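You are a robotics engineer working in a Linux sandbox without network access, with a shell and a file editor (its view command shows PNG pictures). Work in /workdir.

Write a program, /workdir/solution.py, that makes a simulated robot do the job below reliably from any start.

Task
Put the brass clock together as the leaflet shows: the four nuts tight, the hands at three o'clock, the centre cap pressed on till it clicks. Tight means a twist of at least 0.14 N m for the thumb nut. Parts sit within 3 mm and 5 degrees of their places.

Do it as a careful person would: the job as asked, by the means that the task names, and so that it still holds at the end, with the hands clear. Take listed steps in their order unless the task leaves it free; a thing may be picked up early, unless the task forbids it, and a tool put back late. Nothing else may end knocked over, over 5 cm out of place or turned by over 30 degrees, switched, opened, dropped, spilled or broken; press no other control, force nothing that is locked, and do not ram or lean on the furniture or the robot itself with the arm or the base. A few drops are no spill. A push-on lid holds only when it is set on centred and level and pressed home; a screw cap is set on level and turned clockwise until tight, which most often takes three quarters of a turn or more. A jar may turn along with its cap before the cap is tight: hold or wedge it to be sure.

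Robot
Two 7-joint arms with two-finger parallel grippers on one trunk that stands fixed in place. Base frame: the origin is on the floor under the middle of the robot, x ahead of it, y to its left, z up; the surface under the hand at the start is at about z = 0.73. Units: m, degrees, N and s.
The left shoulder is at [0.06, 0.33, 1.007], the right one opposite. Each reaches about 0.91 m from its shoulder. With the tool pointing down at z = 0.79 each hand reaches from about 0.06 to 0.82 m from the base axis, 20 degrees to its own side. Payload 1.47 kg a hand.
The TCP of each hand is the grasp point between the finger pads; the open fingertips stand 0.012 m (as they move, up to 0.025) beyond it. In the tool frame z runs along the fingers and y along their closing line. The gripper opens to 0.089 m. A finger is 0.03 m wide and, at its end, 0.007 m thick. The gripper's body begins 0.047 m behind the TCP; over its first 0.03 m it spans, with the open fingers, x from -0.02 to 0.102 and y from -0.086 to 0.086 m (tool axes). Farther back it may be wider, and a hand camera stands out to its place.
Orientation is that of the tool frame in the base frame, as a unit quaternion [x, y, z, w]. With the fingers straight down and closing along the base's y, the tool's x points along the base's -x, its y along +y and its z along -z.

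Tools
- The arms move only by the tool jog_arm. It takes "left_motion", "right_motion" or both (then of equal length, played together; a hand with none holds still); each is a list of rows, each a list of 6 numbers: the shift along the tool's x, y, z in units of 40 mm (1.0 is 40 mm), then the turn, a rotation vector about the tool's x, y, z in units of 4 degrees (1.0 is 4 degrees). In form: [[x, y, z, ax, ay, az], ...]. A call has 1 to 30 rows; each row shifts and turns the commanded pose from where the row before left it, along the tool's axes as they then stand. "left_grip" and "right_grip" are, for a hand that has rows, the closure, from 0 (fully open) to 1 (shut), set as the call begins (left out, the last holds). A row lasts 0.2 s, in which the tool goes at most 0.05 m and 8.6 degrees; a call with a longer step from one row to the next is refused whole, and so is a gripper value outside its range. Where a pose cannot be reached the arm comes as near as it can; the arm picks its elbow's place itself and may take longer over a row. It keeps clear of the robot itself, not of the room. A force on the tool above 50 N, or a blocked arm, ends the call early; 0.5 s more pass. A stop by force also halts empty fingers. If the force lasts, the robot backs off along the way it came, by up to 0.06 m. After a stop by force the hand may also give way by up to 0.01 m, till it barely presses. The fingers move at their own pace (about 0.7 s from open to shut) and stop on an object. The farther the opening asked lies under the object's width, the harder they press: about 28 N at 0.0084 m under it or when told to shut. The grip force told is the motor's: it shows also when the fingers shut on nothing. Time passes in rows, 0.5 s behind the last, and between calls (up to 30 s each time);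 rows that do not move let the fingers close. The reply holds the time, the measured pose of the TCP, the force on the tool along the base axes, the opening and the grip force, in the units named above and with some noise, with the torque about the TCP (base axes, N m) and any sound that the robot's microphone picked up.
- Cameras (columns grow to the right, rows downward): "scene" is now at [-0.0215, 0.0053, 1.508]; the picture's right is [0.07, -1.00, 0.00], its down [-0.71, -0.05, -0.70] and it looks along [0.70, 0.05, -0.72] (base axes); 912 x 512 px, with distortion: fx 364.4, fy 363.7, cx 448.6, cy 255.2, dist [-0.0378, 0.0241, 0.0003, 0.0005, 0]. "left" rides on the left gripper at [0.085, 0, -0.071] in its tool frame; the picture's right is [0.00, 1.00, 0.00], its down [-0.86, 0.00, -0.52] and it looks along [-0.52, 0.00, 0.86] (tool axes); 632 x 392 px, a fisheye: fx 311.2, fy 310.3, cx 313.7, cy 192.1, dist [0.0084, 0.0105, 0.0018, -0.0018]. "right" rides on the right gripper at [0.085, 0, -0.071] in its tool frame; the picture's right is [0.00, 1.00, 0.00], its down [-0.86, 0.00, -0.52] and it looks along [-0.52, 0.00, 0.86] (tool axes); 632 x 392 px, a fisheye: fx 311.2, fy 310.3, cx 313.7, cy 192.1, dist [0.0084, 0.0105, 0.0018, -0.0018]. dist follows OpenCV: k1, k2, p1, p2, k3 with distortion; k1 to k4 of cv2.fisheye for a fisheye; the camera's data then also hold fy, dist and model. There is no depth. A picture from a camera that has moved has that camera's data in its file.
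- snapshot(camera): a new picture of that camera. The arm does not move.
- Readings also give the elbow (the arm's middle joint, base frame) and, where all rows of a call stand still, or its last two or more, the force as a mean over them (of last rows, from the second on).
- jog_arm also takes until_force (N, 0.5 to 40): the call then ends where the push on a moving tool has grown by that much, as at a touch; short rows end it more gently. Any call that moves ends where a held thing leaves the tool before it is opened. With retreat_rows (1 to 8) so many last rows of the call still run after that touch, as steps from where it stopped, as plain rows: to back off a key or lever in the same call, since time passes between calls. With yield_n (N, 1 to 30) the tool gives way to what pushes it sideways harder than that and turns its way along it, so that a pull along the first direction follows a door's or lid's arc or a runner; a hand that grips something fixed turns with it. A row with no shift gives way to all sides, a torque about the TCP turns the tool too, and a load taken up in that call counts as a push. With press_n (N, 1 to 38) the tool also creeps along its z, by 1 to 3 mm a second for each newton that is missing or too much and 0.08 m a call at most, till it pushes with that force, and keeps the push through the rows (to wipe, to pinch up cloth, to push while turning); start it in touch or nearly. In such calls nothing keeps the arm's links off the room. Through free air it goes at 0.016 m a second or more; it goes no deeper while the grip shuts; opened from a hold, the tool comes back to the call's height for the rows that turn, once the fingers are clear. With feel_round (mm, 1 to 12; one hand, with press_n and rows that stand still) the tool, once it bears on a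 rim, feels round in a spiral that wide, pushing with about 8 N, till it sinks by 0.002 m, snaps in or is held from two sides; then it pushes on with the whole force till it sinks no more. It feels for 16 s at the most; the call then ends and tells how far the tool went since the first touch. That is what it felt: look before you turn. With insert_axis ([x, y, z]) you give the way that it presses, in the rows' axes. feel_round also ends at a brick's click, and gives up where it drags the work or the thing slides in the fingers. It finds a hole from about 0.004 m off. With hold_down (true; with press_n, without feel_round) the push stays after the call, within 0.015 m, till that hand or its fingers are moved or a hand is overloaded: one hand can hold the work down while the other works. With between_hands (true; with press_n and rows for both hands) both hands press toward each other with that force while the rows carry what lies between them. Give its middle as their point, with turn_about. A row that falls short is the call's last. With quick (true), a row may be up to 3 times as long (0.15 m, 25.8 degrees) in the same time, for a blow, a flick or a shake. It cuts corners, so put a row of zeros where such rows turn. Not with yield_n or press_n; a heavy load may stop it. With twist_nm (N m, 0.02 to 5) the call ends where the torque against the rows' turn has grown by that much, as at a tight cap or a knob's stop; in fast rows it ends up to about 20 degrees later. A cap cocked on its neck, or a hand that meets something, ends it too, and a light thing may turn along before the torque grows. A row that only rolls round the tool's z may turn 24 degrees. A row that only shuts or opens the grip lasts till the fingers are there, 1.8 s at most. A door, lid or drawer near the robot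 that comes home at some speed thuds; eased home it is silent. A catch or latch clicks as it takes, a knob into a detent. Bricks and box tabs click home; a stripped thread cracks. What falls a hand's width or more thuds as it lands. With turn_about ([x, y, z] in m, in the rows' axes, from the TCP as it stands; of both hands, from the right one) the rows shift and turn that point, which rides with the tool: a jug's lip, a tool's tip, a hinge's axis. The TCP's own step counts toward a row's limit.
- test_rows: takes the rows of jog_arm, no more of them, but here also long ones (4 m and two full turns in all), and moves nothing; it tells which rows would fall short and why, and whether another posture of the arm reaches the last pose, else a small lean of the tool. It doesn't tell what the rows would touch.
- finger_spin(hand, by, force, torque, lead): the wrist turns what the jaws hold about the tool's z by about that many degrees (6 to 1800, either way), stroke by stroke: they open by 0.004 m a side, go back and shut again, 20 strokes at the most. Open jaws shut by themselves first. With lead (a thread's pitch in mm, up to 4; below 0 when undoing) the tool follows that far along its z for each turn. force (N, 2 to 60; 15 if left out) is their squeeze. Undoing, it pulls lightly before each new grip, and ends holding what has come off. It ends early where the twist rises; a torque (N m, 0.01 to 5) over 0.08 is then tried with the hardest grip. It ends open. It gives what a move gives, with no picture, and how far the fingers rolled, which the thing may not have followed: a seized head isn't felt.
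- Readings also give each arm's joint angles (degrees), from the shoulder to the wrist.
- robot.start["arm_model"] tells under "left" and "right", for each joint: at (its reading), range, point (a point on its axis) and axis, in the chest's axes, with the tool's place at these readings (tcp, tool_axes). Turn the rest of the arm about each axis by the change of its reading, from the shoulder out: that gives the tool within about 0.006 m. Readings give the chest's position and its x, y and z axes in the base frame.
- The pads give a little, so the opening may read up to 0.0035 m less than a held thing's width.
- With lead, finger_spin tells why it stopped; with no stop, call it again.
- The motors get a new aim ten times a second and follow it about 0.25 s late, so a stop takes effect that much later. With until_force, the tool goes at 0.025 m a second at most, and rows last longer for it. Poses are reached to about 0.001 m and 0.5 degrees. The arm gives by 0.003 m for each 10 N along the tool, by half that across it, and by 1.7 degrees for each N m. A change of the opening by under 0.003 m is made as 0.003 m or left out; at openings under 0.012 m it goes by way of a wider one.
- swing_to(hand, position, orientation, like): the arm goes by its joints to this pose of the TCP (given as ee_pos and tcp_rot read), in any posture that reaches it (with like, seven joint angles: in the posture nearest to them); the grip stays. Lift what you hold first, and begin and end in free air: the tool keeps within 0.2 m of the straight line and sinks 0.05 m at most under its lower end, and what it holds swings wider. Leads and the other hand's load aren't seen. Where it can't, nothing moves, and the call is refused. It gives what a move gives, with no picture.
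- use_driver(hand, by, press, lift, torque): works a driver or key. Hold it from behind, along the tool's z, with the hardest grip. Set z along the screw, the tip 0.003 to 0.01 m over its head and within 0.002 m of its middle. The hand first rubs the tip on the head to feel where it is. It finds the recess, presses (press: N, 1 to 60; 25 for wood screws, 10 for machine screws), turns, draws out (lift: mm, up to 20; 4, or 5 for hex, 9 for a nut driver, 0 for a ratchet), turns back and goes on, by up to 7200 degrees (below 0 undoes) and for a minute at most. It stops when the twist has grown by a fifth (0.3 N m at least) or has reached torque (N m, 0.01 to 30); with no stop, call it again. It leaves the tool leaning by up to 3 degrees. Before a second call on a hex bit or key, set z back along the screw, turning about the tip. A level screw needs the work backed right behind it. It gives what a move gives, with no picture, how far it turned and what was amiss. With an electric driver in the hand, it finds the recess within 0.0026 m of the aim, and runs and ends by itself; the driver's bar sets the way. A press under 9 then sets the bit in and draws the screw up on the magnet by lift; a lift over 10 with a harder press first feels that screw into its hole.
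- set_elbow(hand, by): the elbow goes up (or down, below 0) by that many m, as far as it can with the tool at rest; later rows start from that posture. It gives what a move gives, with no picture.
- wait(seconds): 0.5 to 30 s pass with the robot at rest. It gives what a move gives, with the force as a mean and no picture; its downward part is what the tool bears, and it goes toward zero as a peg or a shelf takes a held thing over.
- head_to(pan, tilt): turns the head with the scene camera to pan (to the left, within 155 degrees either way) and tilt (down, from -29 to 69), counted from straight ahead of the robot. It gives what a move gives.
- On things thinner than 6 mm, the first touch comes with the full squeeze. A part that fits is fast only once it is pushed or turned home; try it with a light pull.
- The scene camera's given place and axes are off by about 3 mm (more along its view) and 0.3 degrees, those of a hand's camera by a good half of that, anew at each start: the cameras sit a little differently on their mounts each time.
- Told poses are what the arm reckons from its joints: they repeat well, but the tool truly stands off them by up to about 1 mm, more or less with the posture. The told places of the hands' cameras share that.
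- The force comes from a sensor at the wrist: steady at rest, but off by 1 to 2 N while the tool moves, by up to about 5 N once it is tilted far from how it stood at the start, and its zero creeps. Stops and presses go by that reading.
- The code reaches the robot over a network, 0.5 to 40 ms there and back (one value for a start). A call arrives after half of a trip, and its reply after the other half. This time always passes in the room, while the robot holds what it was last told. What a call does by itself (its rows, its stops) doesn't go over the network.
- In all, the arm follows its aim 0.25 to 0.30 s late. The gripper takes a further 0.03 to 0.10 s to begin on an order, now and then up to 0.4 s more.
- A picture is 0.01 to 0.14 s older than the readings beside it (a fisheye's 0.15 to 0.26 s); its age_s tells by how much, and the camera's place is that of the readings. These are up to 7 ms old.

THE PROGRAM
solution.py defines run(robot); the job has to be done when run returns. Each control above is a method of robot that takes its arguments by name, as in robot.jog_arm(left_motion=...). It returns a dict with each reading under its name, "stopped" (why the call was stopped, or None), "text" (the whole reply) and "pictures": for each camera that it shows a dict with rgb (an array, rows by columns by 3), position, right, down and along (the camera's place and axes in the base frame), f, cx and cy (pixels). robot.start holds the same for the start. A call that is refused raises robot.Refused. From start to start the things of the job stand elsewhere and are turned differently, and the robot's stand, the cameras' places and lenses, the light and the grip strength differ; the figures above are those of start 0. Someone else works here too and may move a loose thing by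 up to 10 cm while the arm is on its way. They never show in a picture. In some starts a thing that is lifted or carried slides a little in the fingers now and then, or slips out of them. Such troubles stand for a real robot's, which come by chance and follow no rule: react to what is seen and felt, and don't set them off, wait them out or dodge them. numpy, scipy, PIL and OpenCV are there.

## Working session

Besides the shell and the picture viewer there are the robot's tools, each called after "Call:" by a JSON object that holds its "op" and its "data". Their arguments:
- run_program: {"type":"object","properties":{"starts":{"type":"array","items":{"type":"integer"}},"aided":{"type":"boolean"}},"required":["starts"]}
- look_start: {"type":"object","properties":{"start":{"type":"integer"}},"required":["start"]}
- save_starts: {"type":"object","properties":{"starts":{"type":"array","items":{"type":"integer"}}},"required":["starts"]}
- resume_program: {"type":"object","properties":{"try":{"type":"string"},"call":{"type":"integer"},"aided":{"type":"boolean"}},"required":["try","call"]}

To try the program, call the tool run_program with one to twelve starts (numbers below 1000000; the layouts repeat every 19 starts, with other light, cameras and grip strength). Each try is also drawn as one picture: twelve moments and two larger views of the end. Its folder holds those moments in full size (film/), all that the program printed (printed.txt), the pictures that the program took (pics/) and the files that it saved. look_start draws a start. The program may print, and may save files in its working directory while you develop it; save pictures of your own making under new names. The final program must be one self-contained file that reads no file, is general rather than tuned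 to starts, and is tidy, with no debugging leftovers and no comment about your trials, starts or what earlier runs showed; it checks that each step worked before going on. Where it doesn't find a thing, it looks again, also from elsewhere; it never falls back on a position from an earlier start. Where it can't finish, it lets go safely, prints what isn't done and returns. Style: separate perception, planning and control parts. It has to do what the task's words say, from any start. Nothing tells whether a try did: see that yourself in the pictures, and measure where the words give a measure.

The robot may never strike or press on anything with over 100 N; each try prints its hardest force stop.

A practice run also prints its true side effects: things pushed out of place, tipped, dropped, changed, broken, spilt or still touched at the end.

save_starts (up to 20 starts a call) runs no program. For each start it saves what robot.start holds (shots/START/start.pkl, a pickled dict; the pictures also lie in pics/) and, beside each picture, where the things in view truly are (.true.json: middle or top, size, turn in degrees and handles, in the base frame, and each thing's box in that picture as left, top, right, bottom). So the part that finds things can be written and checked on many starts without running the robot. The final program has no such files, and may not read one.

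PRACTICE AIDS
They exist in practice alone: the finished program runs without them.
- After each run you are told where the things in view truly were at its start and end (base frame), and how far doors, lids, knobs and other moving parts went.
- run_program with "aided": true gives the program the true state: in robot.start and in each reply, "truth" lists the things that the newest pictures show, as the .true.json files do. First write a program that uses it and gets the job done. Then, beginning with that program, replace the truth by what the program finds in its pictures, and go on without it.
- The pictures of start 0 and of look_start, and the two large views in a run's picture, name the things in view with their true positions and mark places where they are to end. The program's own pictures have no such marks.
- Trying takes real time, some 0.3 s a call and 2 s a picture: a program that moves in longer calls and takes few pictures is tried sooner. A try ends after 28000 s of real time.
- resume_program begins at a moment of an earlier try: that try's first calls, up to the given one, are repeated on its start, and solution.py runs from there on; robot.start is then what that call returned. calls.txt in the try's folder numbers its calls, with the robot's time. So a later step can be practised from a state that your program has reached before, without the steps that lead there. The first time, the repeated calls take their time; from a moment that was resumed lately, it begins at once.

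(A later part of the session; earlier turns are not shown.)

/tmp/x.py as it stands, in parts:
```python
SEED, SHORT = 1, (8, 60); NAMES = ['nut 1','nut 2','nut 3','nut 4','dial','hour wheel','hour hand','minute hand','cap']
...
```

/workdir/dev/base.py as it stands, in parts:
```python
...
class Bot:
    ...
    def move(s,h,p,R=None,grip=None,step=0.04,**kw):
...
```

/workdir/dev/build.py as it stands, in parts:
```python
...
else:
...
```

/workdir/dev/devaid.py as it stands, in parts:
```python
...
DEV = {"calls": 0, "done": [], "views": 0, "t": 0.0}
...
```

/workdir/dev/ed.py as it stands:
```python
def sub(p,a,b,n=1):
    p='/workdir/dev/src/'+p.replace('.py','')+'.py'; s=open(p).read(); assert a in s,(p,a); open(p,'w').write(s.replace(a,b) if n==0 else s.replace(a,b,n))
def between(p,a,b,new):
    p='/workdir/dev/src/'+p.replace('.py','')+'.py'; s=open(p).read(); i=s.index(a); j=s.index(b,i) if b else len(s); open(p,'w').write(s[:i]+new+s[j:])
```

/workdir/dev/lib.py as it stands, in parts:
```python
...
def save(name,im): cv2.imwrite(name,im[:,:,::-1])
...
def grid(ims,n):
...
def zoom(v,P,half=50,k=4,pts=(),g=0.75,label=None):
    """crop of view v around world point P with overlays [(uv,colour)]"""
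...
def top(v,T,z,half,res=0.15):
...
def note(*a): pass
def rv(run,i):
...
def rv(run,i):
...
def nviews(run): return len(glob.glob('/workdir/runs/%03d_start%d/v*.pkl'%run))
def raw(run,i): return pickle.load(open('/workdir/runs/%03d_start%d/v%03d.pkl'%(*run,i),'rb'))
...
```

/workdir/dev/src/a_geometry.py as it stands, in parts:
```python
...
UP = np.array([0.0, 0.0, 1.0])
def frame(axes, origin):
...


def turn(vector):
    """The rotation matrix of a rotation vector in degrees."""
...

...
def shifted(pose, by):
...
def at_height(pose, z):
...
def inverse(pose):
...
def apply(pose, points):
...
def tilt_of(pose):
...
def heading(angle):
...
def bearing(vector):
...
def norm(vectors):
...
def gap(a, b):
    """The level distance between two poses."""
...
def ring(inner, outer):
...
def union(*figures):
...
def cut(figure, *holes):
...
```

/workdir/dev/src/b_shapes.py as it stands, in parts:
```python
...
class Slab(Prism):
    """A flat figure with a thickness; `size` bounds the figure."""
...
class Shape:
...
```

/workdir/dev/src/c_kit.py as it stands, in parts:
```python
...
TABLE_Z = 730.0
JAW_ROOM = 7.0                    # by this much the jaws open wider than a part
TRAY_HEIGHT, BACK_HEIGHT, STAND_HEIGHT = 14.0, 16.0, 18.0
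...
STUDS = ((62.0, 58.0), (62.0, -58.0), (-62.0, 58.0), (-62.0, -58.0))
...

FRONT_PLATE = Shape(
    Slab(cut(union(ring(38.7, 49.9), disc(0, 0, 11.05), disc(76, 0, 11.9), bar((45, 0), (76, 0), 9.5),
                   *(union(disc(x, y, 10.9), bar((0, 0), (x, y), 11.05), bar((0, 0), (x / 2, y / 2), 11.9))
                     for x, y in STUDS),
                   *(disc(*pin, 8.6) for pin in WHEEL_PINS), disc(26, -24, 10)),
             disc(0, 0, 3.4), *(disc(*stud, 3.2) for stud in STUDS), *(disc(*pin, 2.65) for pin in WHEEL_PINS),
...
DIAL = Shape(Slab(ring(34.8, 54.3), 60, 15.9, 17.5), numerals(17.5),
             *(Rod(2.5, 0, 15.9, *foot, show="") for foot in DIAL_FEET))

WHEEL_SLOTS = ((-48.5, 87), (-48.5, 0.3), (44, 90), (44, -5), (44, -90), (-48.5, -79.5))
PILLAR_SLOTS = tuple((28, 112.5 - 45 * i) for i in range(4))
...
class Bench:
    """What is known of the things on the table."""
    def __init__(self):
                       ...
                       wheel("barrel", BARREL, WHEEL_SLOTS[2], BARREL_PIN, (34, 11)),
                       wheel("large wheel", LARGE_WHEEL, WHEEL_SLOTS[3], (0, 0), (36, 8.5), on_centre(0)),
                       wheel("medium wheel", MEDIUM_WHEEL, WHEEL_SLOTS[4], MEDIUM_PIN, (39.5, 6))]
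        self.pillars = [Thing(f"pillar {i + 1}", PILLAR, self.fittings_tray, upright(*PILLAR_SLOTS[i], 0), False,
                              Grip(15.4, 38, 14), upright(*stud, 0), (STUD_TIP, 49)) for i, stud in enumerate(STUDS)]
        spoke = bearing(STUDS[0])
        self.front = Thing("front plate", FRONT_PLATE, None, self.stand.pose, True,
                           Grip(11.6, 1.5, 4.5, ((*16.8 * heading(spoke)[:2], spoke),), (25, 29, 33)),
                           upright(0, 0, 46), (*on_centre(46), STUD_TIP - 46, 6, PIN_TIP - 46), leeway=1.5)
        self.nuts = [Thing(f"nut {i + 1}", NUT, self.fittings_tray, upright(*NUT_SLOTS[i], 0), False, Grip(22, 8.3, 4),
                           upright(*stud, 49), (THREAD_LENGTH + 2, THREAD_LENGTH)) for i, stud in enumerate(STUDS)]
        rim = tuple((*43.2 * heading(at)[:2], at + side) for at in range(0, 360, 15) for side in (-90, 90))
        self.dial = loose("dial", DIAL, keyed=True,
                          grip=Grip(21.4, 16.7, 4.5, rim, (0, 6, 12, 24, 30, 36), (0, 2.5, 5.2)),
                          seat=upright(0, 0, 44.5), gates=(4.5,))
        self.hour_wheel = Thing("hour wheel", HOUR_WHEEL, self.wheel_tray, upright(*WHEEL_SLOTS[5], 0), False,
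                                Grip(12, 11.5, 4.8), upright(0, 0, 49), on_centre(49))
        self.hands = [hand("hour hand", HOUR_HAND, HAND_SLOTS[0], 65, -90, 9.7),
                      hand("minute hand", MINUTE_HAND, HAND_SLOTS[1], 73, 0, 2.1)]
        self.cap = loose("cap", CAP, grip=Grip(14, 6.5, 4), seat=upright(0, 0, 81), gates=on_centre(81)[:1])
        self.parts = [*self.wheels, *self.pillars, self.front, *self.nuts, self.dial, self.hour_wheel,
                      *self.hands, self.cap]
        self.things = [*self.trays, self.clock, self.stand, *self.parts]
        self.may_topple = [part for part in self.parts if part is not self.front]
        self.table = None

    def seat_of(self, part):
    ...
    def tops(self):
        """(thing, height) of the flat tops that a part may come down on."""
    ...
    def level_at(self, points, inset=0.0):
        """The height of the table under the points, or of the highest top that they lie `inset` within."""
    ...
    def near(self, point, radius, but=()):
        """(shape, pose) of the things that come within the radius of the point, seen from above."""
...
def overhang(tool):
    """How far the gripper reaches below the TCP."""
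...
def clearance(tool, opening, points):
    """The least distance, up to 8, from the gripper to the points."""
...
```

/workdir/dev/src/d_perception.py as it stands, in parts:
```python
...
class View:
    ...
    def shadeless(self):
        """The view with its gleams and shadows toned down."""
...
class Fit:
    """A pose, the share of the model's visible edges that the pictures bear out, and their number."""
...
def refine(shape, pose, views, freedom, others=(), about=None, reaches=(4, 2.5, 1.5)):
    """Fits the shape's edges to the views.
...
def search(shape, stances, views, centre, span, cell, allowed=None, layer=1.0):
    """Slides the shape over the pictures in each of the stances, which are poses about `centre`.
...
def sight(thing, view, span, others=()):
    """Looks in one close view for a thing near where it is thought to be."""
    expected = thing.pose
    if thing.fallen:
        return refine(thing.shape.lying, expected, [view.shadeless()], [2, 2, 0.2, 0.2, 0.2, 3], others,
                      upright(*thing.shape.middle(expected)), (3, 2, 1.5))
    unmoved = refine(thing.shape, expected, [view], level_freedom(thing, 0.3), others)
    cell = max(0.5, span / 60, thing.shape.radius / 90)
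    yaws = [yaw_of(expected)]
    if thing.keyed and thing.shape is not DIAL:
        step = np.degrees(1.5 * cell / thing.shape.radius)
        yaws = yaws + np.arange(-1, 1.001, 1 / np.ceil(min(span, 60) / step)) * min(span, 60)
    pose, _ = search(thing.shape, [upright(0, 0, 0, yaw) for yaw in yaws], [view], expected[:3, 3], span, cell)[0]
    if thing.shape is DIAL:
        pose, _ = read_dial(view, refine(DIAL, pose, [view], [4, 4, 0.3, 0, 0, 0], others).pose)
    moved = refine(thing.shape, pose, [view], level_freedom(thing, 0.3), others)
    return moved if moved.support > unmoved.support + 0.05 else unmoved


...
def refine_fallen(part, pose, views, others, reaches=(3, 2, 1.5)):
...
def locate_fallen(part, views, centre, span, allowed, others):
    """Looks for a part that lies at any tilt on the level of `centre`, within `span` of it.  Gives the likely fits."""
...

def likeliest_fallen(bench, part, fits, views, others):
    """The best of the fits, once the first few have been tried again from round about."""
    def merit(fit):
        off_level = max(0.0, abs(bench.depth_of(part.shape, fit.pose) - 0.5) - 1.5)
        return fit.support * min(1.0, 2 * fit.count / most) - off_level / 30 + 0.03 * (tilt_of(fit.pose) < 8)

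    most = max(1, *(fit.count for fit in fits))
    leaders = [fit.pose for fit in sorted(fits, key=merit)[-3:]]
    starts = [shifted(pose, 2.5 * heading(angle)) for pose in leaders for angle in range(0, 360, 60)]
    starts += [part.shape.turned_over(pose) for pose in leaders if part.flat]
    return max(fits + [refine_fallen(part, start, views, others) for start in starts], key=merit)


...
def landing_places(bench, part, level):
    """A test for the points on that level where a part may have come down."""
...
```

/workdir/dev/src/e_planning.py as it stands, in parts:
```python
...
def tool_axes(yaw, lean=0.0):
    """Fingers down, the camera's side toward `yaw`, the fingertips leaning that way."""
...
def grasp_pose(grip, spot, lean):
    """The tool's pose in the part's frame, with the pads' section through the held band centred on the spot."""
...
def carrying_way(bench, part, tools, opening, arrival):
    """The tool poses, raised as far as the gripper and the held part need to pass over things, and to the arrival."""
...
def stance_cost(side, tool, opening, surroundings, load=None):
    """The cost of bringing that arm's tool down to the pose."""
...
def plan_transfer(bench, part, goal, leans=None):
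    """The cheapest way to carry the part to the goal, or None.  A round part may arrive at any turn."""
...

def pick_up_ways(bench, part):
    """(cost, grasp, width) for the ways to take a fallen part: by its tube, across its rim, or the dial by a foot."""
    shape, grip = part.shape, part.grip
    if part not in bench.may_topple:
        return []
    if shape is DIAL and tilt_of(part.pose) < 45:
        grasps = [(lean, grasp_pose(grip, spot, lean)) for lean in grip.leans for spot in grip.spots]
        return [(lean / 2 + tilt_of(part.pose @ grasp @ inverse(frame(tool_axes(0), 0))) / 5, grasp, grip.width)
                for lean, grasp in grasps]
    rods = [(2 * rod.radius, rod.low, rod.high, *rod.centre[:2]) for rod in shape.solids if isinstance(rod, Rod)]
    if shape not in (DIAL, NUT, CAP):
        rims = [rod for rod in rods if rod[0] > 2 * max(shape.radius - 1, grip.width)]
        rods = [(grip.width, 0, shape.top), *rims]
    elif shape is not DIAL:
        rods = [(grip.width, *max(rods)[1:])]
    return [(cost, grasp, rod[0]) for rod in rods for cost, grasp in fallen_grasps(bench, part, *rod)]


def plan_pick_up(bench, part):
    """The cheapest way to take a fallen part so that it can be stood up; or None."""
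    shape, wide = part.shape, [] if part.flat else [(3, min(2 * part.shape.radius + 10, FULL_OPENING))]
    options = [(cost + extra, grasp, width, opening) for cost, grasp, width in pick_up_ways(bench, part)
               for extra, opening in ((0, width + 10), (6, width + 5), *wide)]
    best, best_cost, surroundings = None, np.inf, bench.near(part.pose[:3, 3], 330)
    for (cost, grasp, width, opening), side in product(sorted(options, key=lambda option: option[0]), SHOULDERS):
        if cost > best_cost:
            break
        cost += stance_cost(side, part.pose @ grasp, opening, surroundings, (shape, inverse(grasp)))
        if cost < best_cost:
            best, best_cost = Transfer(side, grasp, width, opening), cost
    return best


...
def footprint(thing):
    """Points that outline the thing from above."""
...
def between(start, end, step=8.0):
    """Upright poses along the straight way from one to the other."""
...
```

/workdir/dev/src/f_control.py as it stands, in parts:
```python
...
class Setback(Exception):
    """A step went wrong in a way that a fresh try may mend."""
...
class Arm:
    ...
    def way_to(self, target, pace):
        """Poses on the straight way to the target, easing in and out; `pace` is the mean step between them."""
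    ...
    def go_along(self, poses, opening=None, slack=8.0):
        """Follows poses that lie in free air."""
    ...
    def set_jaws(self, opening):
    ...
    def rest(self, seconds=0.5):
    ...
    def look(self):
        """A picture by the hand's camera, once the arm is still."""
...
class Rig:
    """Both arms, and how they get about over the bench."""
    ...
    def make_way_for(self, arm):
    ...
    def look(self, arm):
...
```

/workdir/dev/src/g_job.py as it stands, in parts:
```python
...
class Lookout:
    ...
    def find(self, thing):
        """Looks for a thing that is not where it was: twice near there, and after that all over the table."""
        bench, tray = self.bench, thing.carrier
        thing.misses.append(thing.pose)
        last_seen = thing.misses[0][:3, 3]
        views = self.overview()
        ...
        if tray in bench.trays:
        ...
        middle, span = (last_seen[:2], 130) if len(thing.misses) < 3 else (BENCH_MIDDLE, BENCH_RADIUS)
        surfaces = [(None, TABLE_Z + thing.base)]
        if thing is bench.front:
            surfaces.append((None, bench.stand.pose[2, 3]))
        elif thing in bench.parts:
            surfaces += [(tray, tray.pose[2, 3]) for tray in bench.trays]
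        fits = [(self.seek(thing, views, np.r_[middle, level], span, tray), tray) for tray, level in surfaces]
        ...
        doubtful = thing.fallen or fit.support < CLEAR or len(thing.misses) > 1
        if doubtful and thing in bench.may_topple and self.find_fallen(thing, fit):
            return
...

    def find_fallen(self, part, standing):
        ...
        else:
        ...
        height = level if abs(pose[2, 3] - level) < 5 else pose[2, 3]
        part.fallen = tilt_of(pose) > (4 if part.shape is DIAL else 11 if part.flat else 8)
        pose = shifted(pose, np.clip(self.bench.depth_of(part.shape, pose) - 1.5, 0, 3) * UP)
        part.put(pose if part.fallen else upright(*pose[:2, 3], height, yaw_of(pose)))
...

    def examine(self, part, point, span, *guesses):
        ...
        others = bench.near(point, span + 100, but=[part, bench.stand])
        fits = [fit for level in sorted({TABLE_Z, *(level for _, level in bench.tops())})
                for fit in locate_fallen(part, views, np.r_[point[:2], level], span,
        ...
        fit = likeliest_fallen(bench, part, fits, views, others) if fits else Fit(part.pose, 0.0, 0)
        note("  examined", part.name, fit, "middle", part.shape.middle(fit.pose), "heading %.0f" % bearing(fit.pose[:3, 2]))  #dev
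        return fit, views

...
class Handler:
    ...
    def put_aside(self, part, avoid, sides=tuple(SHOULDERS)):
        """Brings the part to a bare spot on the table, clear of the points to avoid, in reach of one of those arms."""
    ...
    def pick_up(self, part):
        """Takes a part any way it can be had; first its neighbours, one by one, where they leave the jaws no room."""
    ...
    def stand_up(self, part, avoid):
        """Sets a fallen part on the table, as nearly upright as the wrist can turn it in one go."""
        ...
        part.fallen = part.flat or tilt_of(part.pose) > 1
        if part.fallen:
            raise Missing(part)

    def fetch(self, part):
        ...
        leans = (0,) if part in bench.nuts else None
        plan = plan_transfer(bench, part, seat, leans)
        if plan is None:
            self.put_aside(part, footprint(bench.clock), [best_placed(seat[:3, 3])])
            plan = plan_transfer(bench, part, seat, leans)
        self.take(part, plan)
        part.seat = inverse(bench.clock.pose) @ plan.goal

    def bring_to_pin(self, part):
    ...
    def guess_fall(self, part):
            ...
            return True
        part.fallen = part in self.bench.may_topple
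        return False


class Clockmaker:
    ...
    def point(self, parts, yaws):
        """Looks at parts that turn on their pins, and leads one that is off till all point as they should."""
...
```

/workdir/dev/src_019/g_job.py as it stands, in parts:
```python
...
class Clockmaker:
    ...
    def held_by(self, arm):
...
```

```bash
cd /workdir; ls runs/032_start205 | grep state | tr '\n' ' '; cat > /tmp/t.py <<'EOF'
exec(open('/workdir/dev/lib.py').read())
v=rv((32,205),61); P=v.poses['stand']
ims=[zoom(v,P[:3,3],170,1.5)]
best=[]
for i in range(62,nviews((34,205))+66):
    try: d=raw((34,205),i)
    except Exception: continue
    eye=np.array(d['meta']['position'])*1000; al=np.array(d['meta']['along'])
    r=P[:3,3]-eye
    if r@al/norm(r)>0.9: best.append((norm(r),i))
best.sort(); print(best[:6])
for _,i in best[:2]:
    v=rv((34,205),i); ims.append(zoom(v,P[:3,3],170,1.5))
save('/tmp/a.png',grid(ims,3))
EOF
python /tmp/t.py
```

```text
state_anchor.pkl state_barrel.pkl state_bring_the_back_plate_near.pkl state_calibrate_the_left_camera.pkl state_calibrate_the_right_camera.pkl state_check_the_hands_and_the_cap.pkl state_dial.pkl state_escape_wheel.pkl state_find_the_parts.pkl state_front_plate.pkl state_get_the_arms_ready.pkl state_hour_hand.pkl state_hour_wheel.pkl state_large_wheel.pkl state_medium_wheel.pkl state_minute_hand.pkl state_nut_1.pkl state_nut_2.pkl state_nut_3.pkl state_nut_4.pkl state_pillar_1.pkl state_pillar_2.pkl state_pillar_3.pkl state_pillar_4.pkl state_press_the_cap_on.pkl state_set_the_anchor_straight.pkl state_set_the_hands_to_three_o'clock.pkl [(np.float64(240.8417157733849), 414), (np.float64(240.98104913252695), 420), (np.float64(240.99918405684795), 411), (np.float64(241.37174951796638), 417), (np.float64(241.44147115008317), 408),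 (np.float64(244.4676175030551), 387)]
```

View /tmp/a.png

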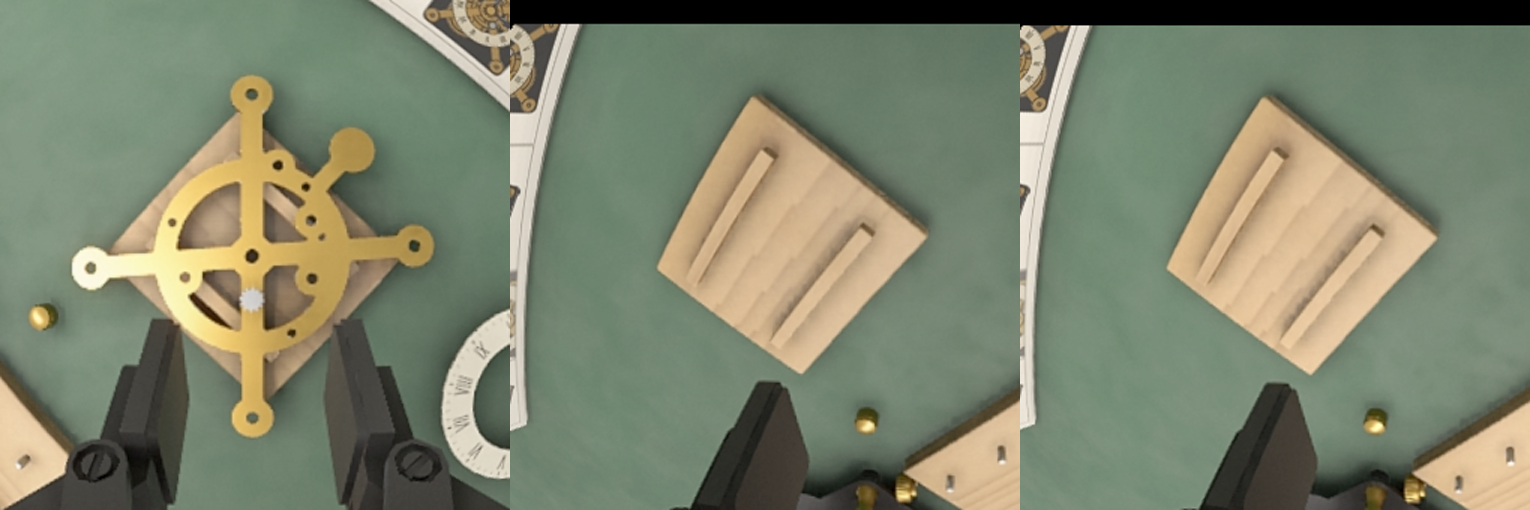

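```bash
cd /workdir; cat > /tmp/t.py <<'EOF'
exec(open('/workdir/dev/lib.py').read())
v=rv((32,205),61); P=v.poses['stand']
v=rv((34,205),387); a=top(v,P,0,75,0.3)
v=rv((34,205),414); b=top(v,P,0,75,0.3)
for im in (a,b):
    for k in range(-70,71,10):
        p=int((75-k)/0.3); im[p,::4]=255; im[::4,p]=255
save('/tmp/a.png',grid([a,b],2))
bench=Bench(); f=bench.front
def room(spot,lean):
    g=grasp_pose(f.grip,spot,lean); return clearance(g,f.grip.width+JAW_ROOM,FRONT_PLATE.cloud), clearance(g,f.grip.width+1.0,FRONT_PLATE.cloud)
for s in STUDS:
    at=bearing(s)
    for r in (16.8,20,24,28,31,33,55,58,62,66,69):
        print('spoke %.0f r %.0f'%(at,r),[ '%.1f/%.1f'%room((*r*heading(at)[:2],at+d),29) for d in (0,180)])
for at in range(0,360,10):
    print('ring',at,['%.1f/%.1f'%room((*44.2*heading(at)[:2],at+d),l) for l in (29,) for d in (90,-90)])
EOF
python /tmp/t.py
```

```text
spoke 43 r 17 ['2.9/0.3', '1.0/0.0']
spoke 43 r 20 ['3.3/0.3', '2.6/0.3']
spoke 43 r 24 ['1.7/0.3', '3.3/0.3']
spoke 43 r 28 ['0.0/0.3', '1.1/0.3']
spoke 43 r 31 ['0.0/0.0', '0.0/0.0']
spoke 43 r 33 ['0.0/0.0', '0.0/0.0']
spoke 43 r 55 ['0.0/0.0', '0.0/0.0']
spoke 43 r 58 ['0.0/0.0', '0.0/0.0']
spoke 43 r 62 ['0.8/0.8', '0.0/0.0']
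spoke 43 r 66 ['2.2/0.8', '1.6/0.8']
spoke 43 r 69 ['1.0/0.0', '2.4/0.8']
spoke -43 r 17 ['0.0/0.0', '0.0/0.0']
spoke -43 r 20 ['0.0/0.0', '0.0/0.0']
spoke -43 r 24 ['0.0/0.0', '0.0/0.0']
spoke -43 r 28 ['0.0/0.0', '0.0/0.0']
spoke -43 r 31 ['0.0/0.0', '0.0/0.0']
spoke -43 r 33 ['0.0/0.0', '0.0/0.0']
spoke -43 r 55 ['0.0/0.0', '0.0/0.0']
spoke -43 r 58 ['2.7/0.8', '0.7/0.3']
spoke -43 r 62 ['3.8/0.8', '2.6/0.8']
spoke -43 r 66 ['2.2/0.8', '3.8/0.8']
spoke -43 r 69 ['1.0/0.0', '2.5/0.8']
spoke 137 r 17 ['0.9/0.3', '0.0/0.0']
spoke 137 r 20 ['0.0/0.0', '0.3/0.0']
spoke 137 r 24 ['0.0/0.0', '0.0/0.0']
spoke 137 r 28 ['0.0/0.0', '0.0/0.0']
spoke 137 r 31 ['0.0/0.0', '0.0/0.0']
spoke 137 r 33 ['0.0/0.0', '0.0/0.0']
spoke 137 r 55 ['0.1/0.0', '0.0/0.0']
spoke 137 r 58 ['2.4/0.8', '0.6/0.3']
spoke 137 r 62 ['3.8/0.8', '2.5/0.8']
spoke 137 r 66 ['2.2/0.8', '3.8/0.8']
spoke 137 r 69 ['1.2/0.0', '2.4/0.7']
spoke -137 r 17 ['2.9/0.0', '1.0/0.0']
spoke -137 r 20 ['3.0/0.0', '2.5/0.0']
spoke -137 r 24 ['1.6/0.0', '3.0/0.0']
spoke -137 r 28 ['0.0/0.0', '0.9/0.0']
spoke -137 r 31 ['0.0/0.0', '0.0/0.0']
spoke -137 r 33 ['0.0/0.0', '0.0/0.0']
spoke -137 r 55 ['0.0/0.0', '0.0/0.0']
spoke -137 r 58 ['2.6/0.8', '0.6/0.3']
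spoke -137 r 62 ['3.8/0.8', '2.5/0.8']
spoke -137 r 66 ['2.3/0.8', '3.8/0.8']
spoke -137 r 69 ['0.9/0.0', '2.4/0.8']
ring 0 ['0.0/0.0', '0.0/0.0']
ring 10 ['0.0/0.0', '0.0/0.0']
ring 20 ['0.0/0.0', '0.0/0.0']
ring 30 ['0.0/0.0', '0.0/0.0']
ring 40 ['0.0/0.0', '0.0/0.0']
ring 50 ['0.0/0.0', '0.0/0.0']
ring 60 ['0.0/0.0', '0.0/0.0']
ring 70 ['1.4/0.1', '0.0/0.2']
ring 80 ['2.7/0.1', '2.6/0.2']
ring 90 ['2.7/0.3', '2.7/0.2']
ring 100 ['2.7/0.1', '2.7/0.0']
ring 110 ['0.1/0.3', '1.1/0.2']
ring 120 ['0.0/0.0', '0.0/0.0']
ring 130 ['0.0/0.0', '0.0/0.0']
ring 140 ['0.0/0.0', '0.0/0.0']
ring 150 ['0.0/0.0', '0.0/0.0']
ring 160 ['0.0/0.0', '0.0/0.0']
ring 170 ['0.0/0.0', '0.0/0.0']
ring 180 ['2.5/0.3', '0.6/0.3']
ring 190 ['1.5/0.1', '2.7/0.0']
ring 200 ['0.0/0.0', '0.0/0.1']
ring 210 ['0.0/0.0', '0.0/0.0']
ring 220 ['0.0/0.0', '0.0/0.0']
ring 230 ['0.0/0.0', '0.0/0.0']
ring 240 ['0.0/0.0', '0.0/0.0']
ring 250 ['1.3/0.3', '0.3/0.1']
ring 260 ['0.7/0.0', '2.4/0.1']
ring 270 ['0.0/0.0', '0.0/0.0']
ring 280 ['0.0/0.0', '0.0/0.0']
ring 290 ['0.0/0.0', '0.0/0.0']
ring 300 ['0.0/0.0', '0.0/0.0']
ring 310 ['0.0/0.0', '0.0/0.0']
ring 320 ['0.0/0.0', '0.0/0.0']
ring 330 ['0.0/0.0', '0.0/0.0']
ring 340 ['0.0/0.0', '0.0/0.0']
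ring 350 ['0.0/0.0', '0.0/0.0']
```

View /tmp/a.png

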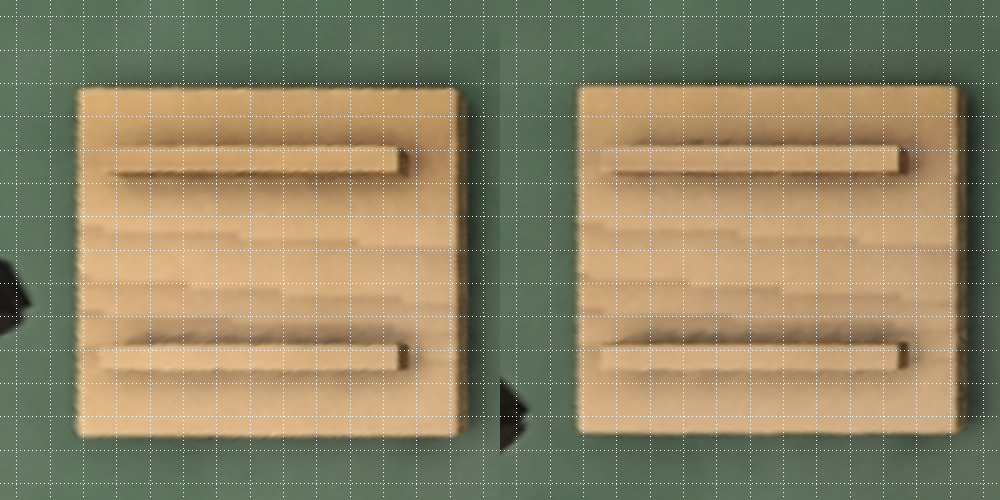

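```bash
cd /workdir; grep -n "may_topple" dev/src/*.py; cat > /tmp/e.py <<'EOF'
exec(open('/workdir/dev/ed.py').read())
# kit
sub('c_kit.py', '''FRONT_PLATE = Shape(
    Slab(cut(union(ring(38.7, 49.9), disc''', '''PLATE_RING = Shape(Slab(ring(38.7, 49.9), 55, 0.3, 3))
FRONT_PLATE = Shape(
    Slab(cut(union(PLATE_RING.solids[0].figure, disc''')
sub('c_kit.py', '''        self.may_topple = [part for part in self.parts if part is not self.front]
''', '')
sub('c_kit.py', '''WHEEL_SLOTS = ''', '''# Where the front plate's openings leave the jaws room: (radius, bearing, the pads' direction from that bearing).
PLATE_HOLDS = ((18, 43, 0), (23, 43, 180), (44.2, 90, 90), (44.2, 90, -90), (44.2, 182, 90), (44.2, 190, -90),
               *((radius, at, way) for at in (-43, 137, -137) for radius, way in ((61, 0), (65, 180))))

WHEEL_SLOTS = ''')
# perception
sub('d_perception.py', '''def likeliest_fallen(''', '''def locate_leaning_plate(plate, views, centre, span, others):
    """Looks for the front plate by its ring, at any tilt and height, and then for its turn.  Gives the likely fits."""
    stances = [frame(turn(tilt * heading(way)), height * UP) for tilt in range(0, 61, 10)
               for way in np.linspace(0, 360, 1 + tilt // 2, endpoint=False) for height in range(2, 100, 5)]
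    fits = []
    for pose, _ in search(PLATE_RING, stances, views, np.r_[centre[:2], TABLE_Z], span, 3.0, layer=5.0)[:6]:
        pose = refine(PLATE_RING, pose, views, [3, 3, 3, 6, 6, 0], others, reaches=(5, 3, 2)).pose
        turns = [frame(pose[:3, :3] @ turn(yaw * UP), 0) for yaw in range(0, 360, 3)]
        fits += [refine_fallen(plate, turned, views, others, (5, 3, 2, 1.5))
                 for turned, _ in search(plate.shape, turns, views, pose[:3, 3], 1, 2.0, layer=4.0)[:2]]
    return fits


def likeliest_fallen(''')
sub('d_perception.py', '''        return refine(thing.shape.lying, expected, [view.shadeless()], [2, 2, 0.2, 0.2, 0.2, 3], others,
''', '''        tilt = 2.0 if thing.shape is FRONT_PLATE else 0.2
        return refine(thing.shape.lying, expected, [view.shadeless()], [2, 2, 0.2, tilt, tilt, 3], others,
''')
# planning
sub('e_planning.py', '''    """(cost, grasp, width) for the ways to take a fallen part: by its tube, across its rim, or the dial by a foot."""
    shape, grip = part.shape, part.grip
    if part not in bench.may_topple:
        return []
    if shape is DIAL and tilt_of(part.pose) < 45:
        grasps = [(lean, grasp_pose(grip, spot, lean)) for lean in grip.leans for spot in grip.spots]
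        return [(lean / 2 + tilt_of(part.pose @ grasp @ inverse(frame(tool_axes(0), 0))) / 5, grasp, grip.width)
                for lean, grasp in grasps]
''', '''    """(cost, grasp, width) for the ways to take a fallen part: by its tube, across its rim, or the dial by a foot."""
    shape, grip = part.shape, part.grip
    if shape is FRONT_PLATE or (shape is DIAL and tilt_of(part.pose) < 45):
        return [(cost, grasp, grip.width) for cost, grasp in plate_grasps(bench, part)]
''')
sub('e_planning.py', '''def pick_up_ways(''', '''def plate_grasps(bench, part):
    """Yields (cost, grasp) for the ways to take the front plate or the dial where it lies face up."""
    grips = [part.grip]
    if part.shape is FRONT_PLATE:
        spots = [(*radius * heading(at)[:2], at + way) for radius, at, way in PLATE_HOLDS]
        grips = [replace(part.grip, spots=spots, depth=depth, leans=(15, 22, 29)) for depth in (4.5, 2.5, 1.0)]
    for grip in grips:
        for lean, spot in product(grip.leans, grip.spots):
            grasp = grasp_pose(grip, spot, lean)
            tool = part.pose @ grasp
            if tool[2, 3] - overhang(tool) > bench.level_at(apply(part.pose, [*spot[:2], 0])) - 0.5:
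                hold = norm(spot[:2]) / 5 + 2 * (part.grip.depth - grip.depth) + lean / 2 * (part.shape is DIAL)
                yield hold + (180 - tilt_of(tool)) / 5, grasp


def pick_up_ways(''')
sub('e_planning.py', '''    """The cheapest way to take a fallen part so that it can be stood up; or None."""''',
 '''    """The cheapest way to take a fallen part so that it can be stood up, or the front plate put on; or None."""''')
sub('e_planning.py', '''    best, best_cost, surroundings = None, np.inf, bench.near(part.pose[:3, 3], 330)
''', '''    best, best_cost, ends = None, np.inf, [(part.pose, bench.near(part.pose[:3, 3], 330))]
    if part is bench.front:
        ends.append((bench.seat_of(part), bench.near(bench.clock.pose[:3, 3], 130, but=[part])))
''')
sub('e_planning.py', '''        cost += stance_cost(side, part.pose @ grasp, opening, surroundings, (shape, inverse(grasp)))
''', '''        cost += sum(stance_cost(side, pose @ grasp, opening, surroundings, (shape, inverse(grasp)))
                    for pose, surroundings in ends)
''')
# job
sub('g_job.py', '''        surfaces = [(None, TABLE_Z + thing.base)]
        if thing is bench.front:
            surfaces.append((None, bench.stand.pose[2, 3]))
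        elif thing in bench.parts:
''', '''        surfaces = [(None, TABLE_Z + thing.base)]
        if thing in bench.parts and thing is not bench.front:
''')
sub('c_kit.py', '''PIN_TIP - 46), leeway=1.5)''', '''PIN_TIP - 46), leeway=1.5,
                           base=STAND_HEIGHT)''')
sub('g_job.py', 'thing in bench.may_topple and', 'thing in bench.parts and')
sub('g_job.py', 'part.fallen = part in self.bench.may_topple', 'part.fallen = part in self.bench.parts')
sub('g_job.py', '''        part.fallen = tilt_of(pose) > (4 if part.shape is DIAL else 11 if part.flat else 8)
''', '''        part.fallen = part is self.bench.front or tilt_of(pose) > (4 if part.shape is DIAL else 11 if part.flat else 8)
''')
between('g_job.py', '''        fits = [fit for level in sorted({TABLE_Z''', '''        note("  examined"''', '''        fits = [refine_fallen(part, guess, views, others) for guess in guesses]
        if part is bench.front:
            fit = max(fits + locate_leaning_plate(part, views, point, span, others), key=lambda fit: fit.support)
        else:
            fits += [fit for level in sorted({TABLE_Z, *(level for _, level in bench.tops())})
                     for fit in locate_fallen(part, views, np.r_[point[:2], level], span,
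                                              landing_places(bench, part, level), others)]
            fit = likeliest_fallen(bench, part, fits, views, others) if fits else Fit(part.pose, 0.0, 0)
''')
sub('g_job.py', '''        if part.fallen:
            self.stand_up(part, footprint(self.bench.clock))
        if not isinstance''', '''        if part.fallen and part is not self.bench.front:
            self.stand_up(part, footprint(self.bench.clock))
        if not isinstance''')
sub('g_job.py', '''        plan = plan_transfer(bench, part, seat, leans)
        if plan is None:
            self.put_aside(''', '''        plan = plan_transfer(bench, part, seat, leans)
        if part is bench.front and (part.fallen or plan is None):
            self.pick_up(part)
            part.fallen = False
            return
        if plan is None:
            self.put_aside(''')
EOF
python /tmp/e.py; cat > dev/x_drop5.py <<'EOF'
# the named parts are let go on their way, SHORT mm before the goal
_carry = Rig.carry
def _truth(part): return [(np.round(1000 * np.array(t["centre"])).tolist(), t["yaw"], t["tilt"]) for t in DEV.get("truth") or [] if part.name.rstrip(" 1234") in t["name"]]
def _dropping_carry(self, arm, target):
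    part = self.held_by(arm)
    if not SHORT.get(part.name) or gap(target, self.bench.clock.pose) > 130:
        return _carry(self, arm, target)
    short = SHORT[part.name].pop(0)
    self.make_way_for(arm)
    if isinstance(short, tuple): target, short = shifted(target, [*short, 0]), -1
    level = [arm.aim, *arm.way_to(at_height(target, arm.aim[2, 3]), 20.0)]
    way = carrying_way(self.bench, part, level, arm.opening, target[2, 3] if short >= 0 else 0)
    way = [way[0]] + [pose for pose in way[1:] if gap(pose, way[-1]) > short]
    arm.move(way[0], pace=6.0); arm.go_along(way[1:])
    at = inverse(self.bench.clock.pose) @ part.pose
    arm.set_jaws(part.grip.width + 6); arm.set_jaws(0); arm.rest(1.0); self.look(arm)
    note("DROP", part.name, at, _truth(part))
    raise Setback("dropped for the test")
Rig.carry = _dropping_carry
EOF
mk(){ (cat dev/x_drop5.py; echo "SHORT = $1"; echo "TRIES = $2") > /tmp/x.py; }
mk '{"front plate": [100]}' 3; python dev/build.py from=032_start205:set_the_anchor_straight until=front_plate extra=/tmp/x.py
```

```text
dev/src/c_kit.py:211:        self.may_topple = [part for part in self.parts if part is not self.front]
dev/src/e_planning.py:197:    if part not in bench.may_topple:
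dev/src/g_job.py:68:        if doubtful and thing in bench.may_topple and self.find_fallen(thing, fit):
dev/src/g_job.py:451:        part.fallen = part in self.bench.may_topple
resume: try 032_start205 call 356
```

Call:
{"op": "resume_program", "data": {"try": "032_start205", "call": 356, "aided": true}}

```text
start 205: the program ran to its end; ended at 705 s after 96 calls; force stops 0; side effects: none; picture: runs/036_start205/film.png
truly, at the start (base frame, m): clock back plate middle [0.793, 0.053, 0.783], turned -89.0 degrees; spring barrel middle [0.753, 0.381, 0.767], turned -112.0 degrees; escape wheel middle [0.633, 0.334, 0.767], turned -112.0 degrees; clock anchor middle [0.666, 0.414, 0.767], turned -112.0 degrees; large clock wheel middle [0.717, 0.294, 0.767], turned -112.0 degrees; medium clock wheel middle [0.684, 0.215, 0.767], turned -112.0 degrees; hour wheel middle [0.602, 0.26, 0.752], turned -112.0 degrees; clock pillar middle [0.639, -0.084, 0.767], turned -93.0 degrees; clock pillar middle [0.636, -0.129, 0.767], turned -93.0 degrees; clock pillar middle [0.634, -0.174, 0.767], turned -93.0 degrees; clock pillar middle [0.632, -0.219, 0.767], turned -93.0 degrees; hour hand middle [0.61, -0.267, 0.748], turned -93.0 degrees; minute hand middle [0.614, -0.309, 0.748], turned -93.0 degrees; clock front plate middle [0.827, -0.14, 0.752], turned -88.0 degrees; clock dial middle [0.876, -0.31, 0.739], turned -87.0 degrees; thumb nut middle [0.581, -0.082, 0.75], turned -93.0 degrees
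truly, at the end (base frame, m): clock back plate middle [0.623, 0.035, 0.783], turned -98.0 degrees; spring barrel middle [0.587, 0.058, 0.769], turned -137.0 degrees; escape wheel middle [0.647, 0.023, 0.769], turned -136.0 degrees; clock anchor middle [0.659, 0.05, 0.769], turned -112.0 degrees; large clock wheel middle [0.615, 0.036, 0.769], turned -132.0 degrees; medium clock wheel middle [0.624, 0.005, 0.769], turned -163.0 degrees; hour wheel middle [0.602, 0.26, 0.752], turned -112.0 degrees; clock pillar middle [0.684, 0.085, 0.769], turned -91.0 degrees; clock pillar middle [0.669, -0.03, 0.769], turned -88.0 degrees; clock pillar middle [0.562, 0.103, 0.769], turned -76.0 degrees; clock pillar middle [0.546, -0.013, 0.769], turned -75.0 degrees; hour hand middle [0.61, -0.267, 0.748], turned -93.0 degrees; minute hand middle [0.614, -0.309, 0.748], turned -93.0 degrees; clock front plate middle [0.623, 0.035, 0.796], turned -98.0 degrees; clock dial middle [0.876, -0.31, 0.739], turned -87.0 degrees; thumb nut middle [0.581, -0.082, 0.75], turned -93.0 degrees
Setback: dropped for the test
The clock is together.
```

```bash
cd /workdir; d=$(ls -d runs/* | tail -1); echo $d; cut -c1-230 $d/notes.txt
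```

```text
runs/036_start205
c360 v61 take front plate right yaw 45 lean 29 (819.03 -140.38 747.96 yaw 2.15) s0.96 n560 [-2.05 1.06 -0.04]
c368 v62   gripped w 10.7 off [0.36 0.05 -0.01] F [-0.10 -0.30 0.10] (819.23 -140.13 747.94 yaw 2.06) s0.82 n328 moved [0.19 0.24 -0.06]
c368 v62   in hand [-25.17 -0.11 14.89] plan [-25.05 -0.00 14.68]
c375 v63 DROP front plate (101.29 -67.46 105.87 yaw 4.30) [([735.0, -47.0, 756.0], -82.0, 9)]
c375 v63 SETBACK dropped for the test
c377 v63 LOST front plate (707.60 -43.21 851.63 yaw -3.30 tilt 0.2)
c396 v68 find front plate (729.79 -49.37 748.00 yaw 6.18) s0.41 n553 was (707.60 -43.21 748.00 yaw -3.30)
c405 v71   examined front plate (727.43 -49.21 753.46 yaw 7.68 tilt 9.1) s0.87 n1646 middle [727.99 -48.92 757.41] heading 27
c414 v74   examined front plate (727.48 -49.05 753.38 yaw 7.67 tilt 9.1) s0.88 n1669 middle [728.04 -48.77 757.33] heading 27
c414 v74   found front plate (727.48 -49.05 753.38 yaw 7.67 tilt 9.1)
c417 v75 take front plate right yaw 49 lean 21 (727.46 -49.13 753.47 yaw 7.68 tilt 9.2) s0.98 n562 [-0.02 -0.07 0.09]
c425 v76   gripped w 10.7 off [-0.60 0.23 -0.45] F [-0.10 -0.50 0.10] (727.84 -49.12 753.36 yaw 7.58 tilt 9.1) s0.83 n327 moved [0.38 0.01 -0.03]
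c425 v76   in hand [-25.24 -0.10 14.71] plan [-26.10 0.00 14.10]
c425 v76   carry [59.00 75.00 95.00 97.00 99.00 101.00 101.00 101.00 102.00]
c429 v77   hold 0.84 unmoved 0.73 ref 0.83 328 [0.02 0.11 -0.70] [-0.52 0.09 0.05]
c429 v77   clock (615.09 36.58 746.23 yaw -7.94) s0.72 n96 [-0.91 -0.20 0.23]
c433 v78   hold 0.84 unmoved 0.72 ref 0.83 328 [0.02 0.09 -0.68] [-0.48 0.04 0.04]
c433 v78   clock (615.36 36.59 746.61 yaw -7.88) s0.70 n100 [0.27 0.01 0.61]
c437 v78   sink 3.00 [-0.24 0.16 33.58] F [-0.50 -0.40 -2.10]
c438 v78   sink 8.00 [-0.34 0.06 3.18] F [0.10 -0.20 0.20]
c440 v79   hold 0.82 unmoved 0.70 ref 0.83 327 [0.10 0.11 -0.65] [-0.33 0.38 0.21]
c442 v79   FEEL [0.36 -0.51 -0.25] [-0.70 -0.70 -1.30]
c443 v79   sink 3.00 [0.26 -0.61 -0.15] F [-0.50 -0.60 -1.60]
c448 v80   clock (615.57 35.95 745.95 yaw -7.73) s0.82 n602 [0.21 -0.65 -0.05]
c448 v80   seated 0.87 411 (0.07 0.02 -0.07 yaw -0.01)
c448 v80 == done put on the front plate t=696
c452 v80 END []
```

```bash
cd /workdir; cat > dev/mk.sh <<'EOF'
(cat /workdir/dev/x_drop5.py; echo "SHORT = $1"; echo "TRIES = $2") > /tmp/x.py; shift; shift; python /workdir/dev/build.py "$@" extra=/tmp/x.py; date
EOF
sh dev/mk.sh '{"front plate": [(55,-80), (40,-35), (14,-10)]}' 7 from=032_start205:set_the_anchor_straight until=front_plate
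```

```text
resume: try 032_start205 call 356
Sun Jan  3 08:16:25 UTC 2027
```

Call:
{"op": "resume_program", "data": {"try": "032_start205", "call": 356, "aided": true}}

```text
start 205: the program ran to its end; ended at 893 s after 190 calls; force stops 0; side effects: none; picture: runs/037_start205/film.png
truly, at the start (base frame, m): clock back plate middle [0.793, 0.053, 0.783], turned -89.0 degrees; spring barrel middle [0.753, 0.381, 0.767], turned -112.0 degrees; escape wheel middle [0.633, 0.334, 0.767], turned -112.0 degrees; clock anchor middle [0.666, 0.414, 0.767], turned -112.0 degrees; large clock wheel middle [0.717, 0.294, 0.767], turned -112.0 degrees; medium clock wheel middle [0.684, 0.215, 0.767], turned -112.0 degrees; hour wheel middle [0.602, 0.26, 0.752], turned -112.0 degrees; clock pillar middle [0.639, -0.084, 0.767], turned -93.0 degrees; clock pillar middle [0.636, -0.129, 0.767], turned -93.0 degrees; clock pillar middle [0.634, -0.174, 0.767], turned -93.0 degrees; clock pillar middle [0.632, -0.219, 0.767], turned -93.0 degrees; hour hand middle [0.61, -0.267, 0.748], turned -93.0 degrees; minute hand middle [0.614, -0.309, 0.748], turned -93.0 degrees; clock front plate middle [0.827, -0.14, 0.752], turned -88.0 degrees; clock dial middle [0.876, -0.31, 0.739], turned -87.0 degrees; thumb nut middle [0.581, -0.082, 0.75], turned -93.0 degrees
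truly, at the end (base frame, m): clock back plate middle [0.62, 0.031, 0.783], turned -102.0 degrees; spring barrel middle [0.586, 0.057, 0.769], turned -141.0 degrees; escape wheel middle [0.643, 0.017, 0.769], turned -140.0 degrees; clock anchor middle [0.658, 0.043, 0.769], turned -116.0 degrees; large clock wheel middle [0.612, 0.033, 0.769], turned -137.0 degrees; medium clock wheel middle [0.618, 0.001, 0.769], turned 167.0 degrees; hour wheel middle [0.602, 0.26, 0.752], turned -112.0 degrees; clock pillar middle [0.685, 0.077, 0.769], turned -92.0 degrees; clock pillar middle [0.66, -0.036, 0.769], turned -140.0 degrees; clock pillar middle [0.564, 0.103, 0.769], turned -81.0 degrees; clock pillar middle [0.54, -0.011, 0.769], turned -79.0 degrees; hour hand middle [0.61, -0.267, 0.748], turned -93.0 degrees; minute hand middle [0.614, -0.309, 0.748], turned -93.0 degrees; clock front plate middle [0.654, -0.066, 0.755], turned -91.0 degrees; clock dial middle [0.876, -0.31, 0.739], turned -87.0 degrees; thumb nut middle [0.58, -0.071, 0.75], turned -91.0 degrees
Setback: dropped for the test
Setback: what the right hand held has slipped out
Setback: what the right hand held has slipped out
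Setback: the fingers met something on their way down
Setback: the fingers met something on their way down
Setback: the fingers met something on their way down
Setback: the fingers met something on their way down
Not done: put on the front plate
```

```bash
cd /workdir; d=$(ls -d runs/* | tail -1); echo $d; cut -c1-200 $d/notes.txt
```

```text
runs/037_start205
c360 v61 take front plate right yaw 45 lean 29 (818.89 -140.38 747.94 yaw 2.14) s0.96 n560 [-2.19 1.05 -0.06]
c368 v62   gripped w 11.3 off [0.23 -0.80 0.01] F [-0.50 -0.10 0.60] (818.42 -139.65 747.86 yaw 2.23) s0.81 n326 moved [-0.48 0.73 -0.14]
c368 v62   in hand [-25.22 0.02 14.85] plan [-25.05 -0.00 14.68]
c375 v63 DROP front plate (65.02 -73.17 105.27 yaw -0.00) [([667.0, -60.0, 756.0], -83.0, 13)]
c375 v63 SETBACK dropped for the test
c377 v63 LOST front plate (671.16 -43.95 852.08 yaw -7.50 tilt 0.1)
c396 v68 find front plate (655.89 -58.09 748.00 yaw 3.97) s0.32 n560 was (671.16 -43.95 748.00 yaw -7.50)
c399 v68   SWUNG right [-5.10 -6.60 1.30 118.40 0.00 68.30 -4.00] (499.80 -359.70 1002.10 yaw 0.00 tilt 180.0)
c400 v68   SWUNG right [38.00 50.50 -34.60 41.70 26.00 93.10 60.70] (667.70 -52.30 1001.10 yaw 0.00 tilt 180.0)
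c409 v71   examined front plate (658.44 -61.19 753.60 yaw 7.02 tilt 13.1) s0.90 n1605 middle [659.32 -61.44 757.50] heading -16
c418 v74   examined front plate (658.47 -61.20 753.63 yaw 7.06 tilt 13.3) s0.91 n1618 middle [659.36 -61.43 757.52] heading -14
c418 v74   found front plate (658.47 -61.20 753.63 yaw 7.06 tilt 13.3)
c421 v75 take front plate right yaw 44 lean 23 (658.64 -61.16 753.62 yaw 7.02 tilt 13.1) s0.98 n552 [0.17 0.03 -0.01]
c429 v76   gripped w 11.3 off [-0.19 0.11 0.36] F [-0.20 -0.40 0.30] (658.50 -61.09 753.21 yaw 7.09 tilt 13.0) s0.84 n440 moved [-0.14 0.07 -0.42]
c429 v76   in hand [46.45 -0.01 54.39] plan [46.49 -0.00 54.34]
c431 v76 SETBACK what the right hand held has slipped out
c433 v76 LOST front plate (656.83 -6.70 850.74 yaw -6.12 tilt 1.9)
c452 v81 find front plate (652.38 -56.48 748.00 yaw -12.14) s0.28 n556 was (656.83 -6.70 748.00 yaw -6.12)
c455 v81   SWUNG right [-4.10 -6.60 0.20 118.40 0.00 68.20 -3.80] (500.30 -360.30 1001.80 yaw 0.00 tilt 180.0)
c456 v81   SWUNG right [46.10 53.50 -49.80 41.60 38.00 95.80 57.00] (649.30 -18.00 1001.90 yaw 0.00 tilt 180.0)
c465 v84   examined front plate (650.71 -67.87 758.41 yaw -1.63 tilt 17.2) s0.87 n1539 middle [651.53 -68.73 762.23] heading -46
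c474 v87   examined front plate (650.75 -67.92 758.47 yaw -1.68 tilt 17.2) s0.88 n1629 middle [651.58 -68.77 762.29] heading -46
c474 v87   found front plate (650.75 -67.92 758.47 yaw -1.68 tilt 17.2)
c477 v88 take front plate right yaw -45 lean 12 (650.83 -68.02 758.75 yaw -1.61 tilt 17.6) s0.97 n549 [0.08 -0.11 0.28]
c485 v89   gripped w 11.3 off [-0.10 0.10 1.35] F [-0.50 -0.90 0.40] (650.87 -68.18 758.45 yaw -1.34 tilt 15.8) s0.86 n70 moved [0.05 -0.16 -0.03]
c485 v89   in hand [-63.51 -0.15 -8.11] plan [-63.71 -0.00 -6.75]
c486 v89 SETBACK what the right hand held has slipped out
c488 v89 LOST front plate (650.87 -67.13 792.03 yaw -1.38 tilt 15.9)
c495 v91 take front plate right yaw -45 lean 11 (648.07 -66.87 759.00 yaw -1.55 tilt 17.6) s0.59 n543 [-2.75 1.15 0.52]
c500 v91 SETBACK the fingers met something on their way down
c507 v92 take front plate right yaw -45 lean 11 (647.62 -66.67 758.15 yaw -1.60 tilt 17.6) s0.57 n544 [-0.46 0.20 -0.33]
c512 v92 SETBACK the fingers met something on their way down
c519 v93 take front plate right yaw -45 lean 11 (647.57 -66.73 758.04 yaw -1.60 tilt 17.6) s0.59 n545 [-0.05 -0.06 -0.43]
c524 v93 SETBACK the fingers met something on their way down
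c531 v94 take front plate right yaw -45 lean 11 (647.49 -66.70 758.08 yaw -1.62 tilt 17.6) s0.60 n545 [-0.08 0.03 -0.39]
c536 v94 SETBACK the fingers met something on their way down
c543 v94   SWUNG right [-2.30 -6.80 -1.60 118.60 -0.20 68.10 -3.80] (499.60 -360.30 1002.10 yaw 0.00 tilt 180.0)
c544 v94   SWUNG right [-2.20 -6.80 -1.70 118.60 -0.20 68.10 -3.70] (499.80 -360.30 1002.00 yaw 0.00 tilt 180.0)
c546 v94 END ['put on the front plate']
```

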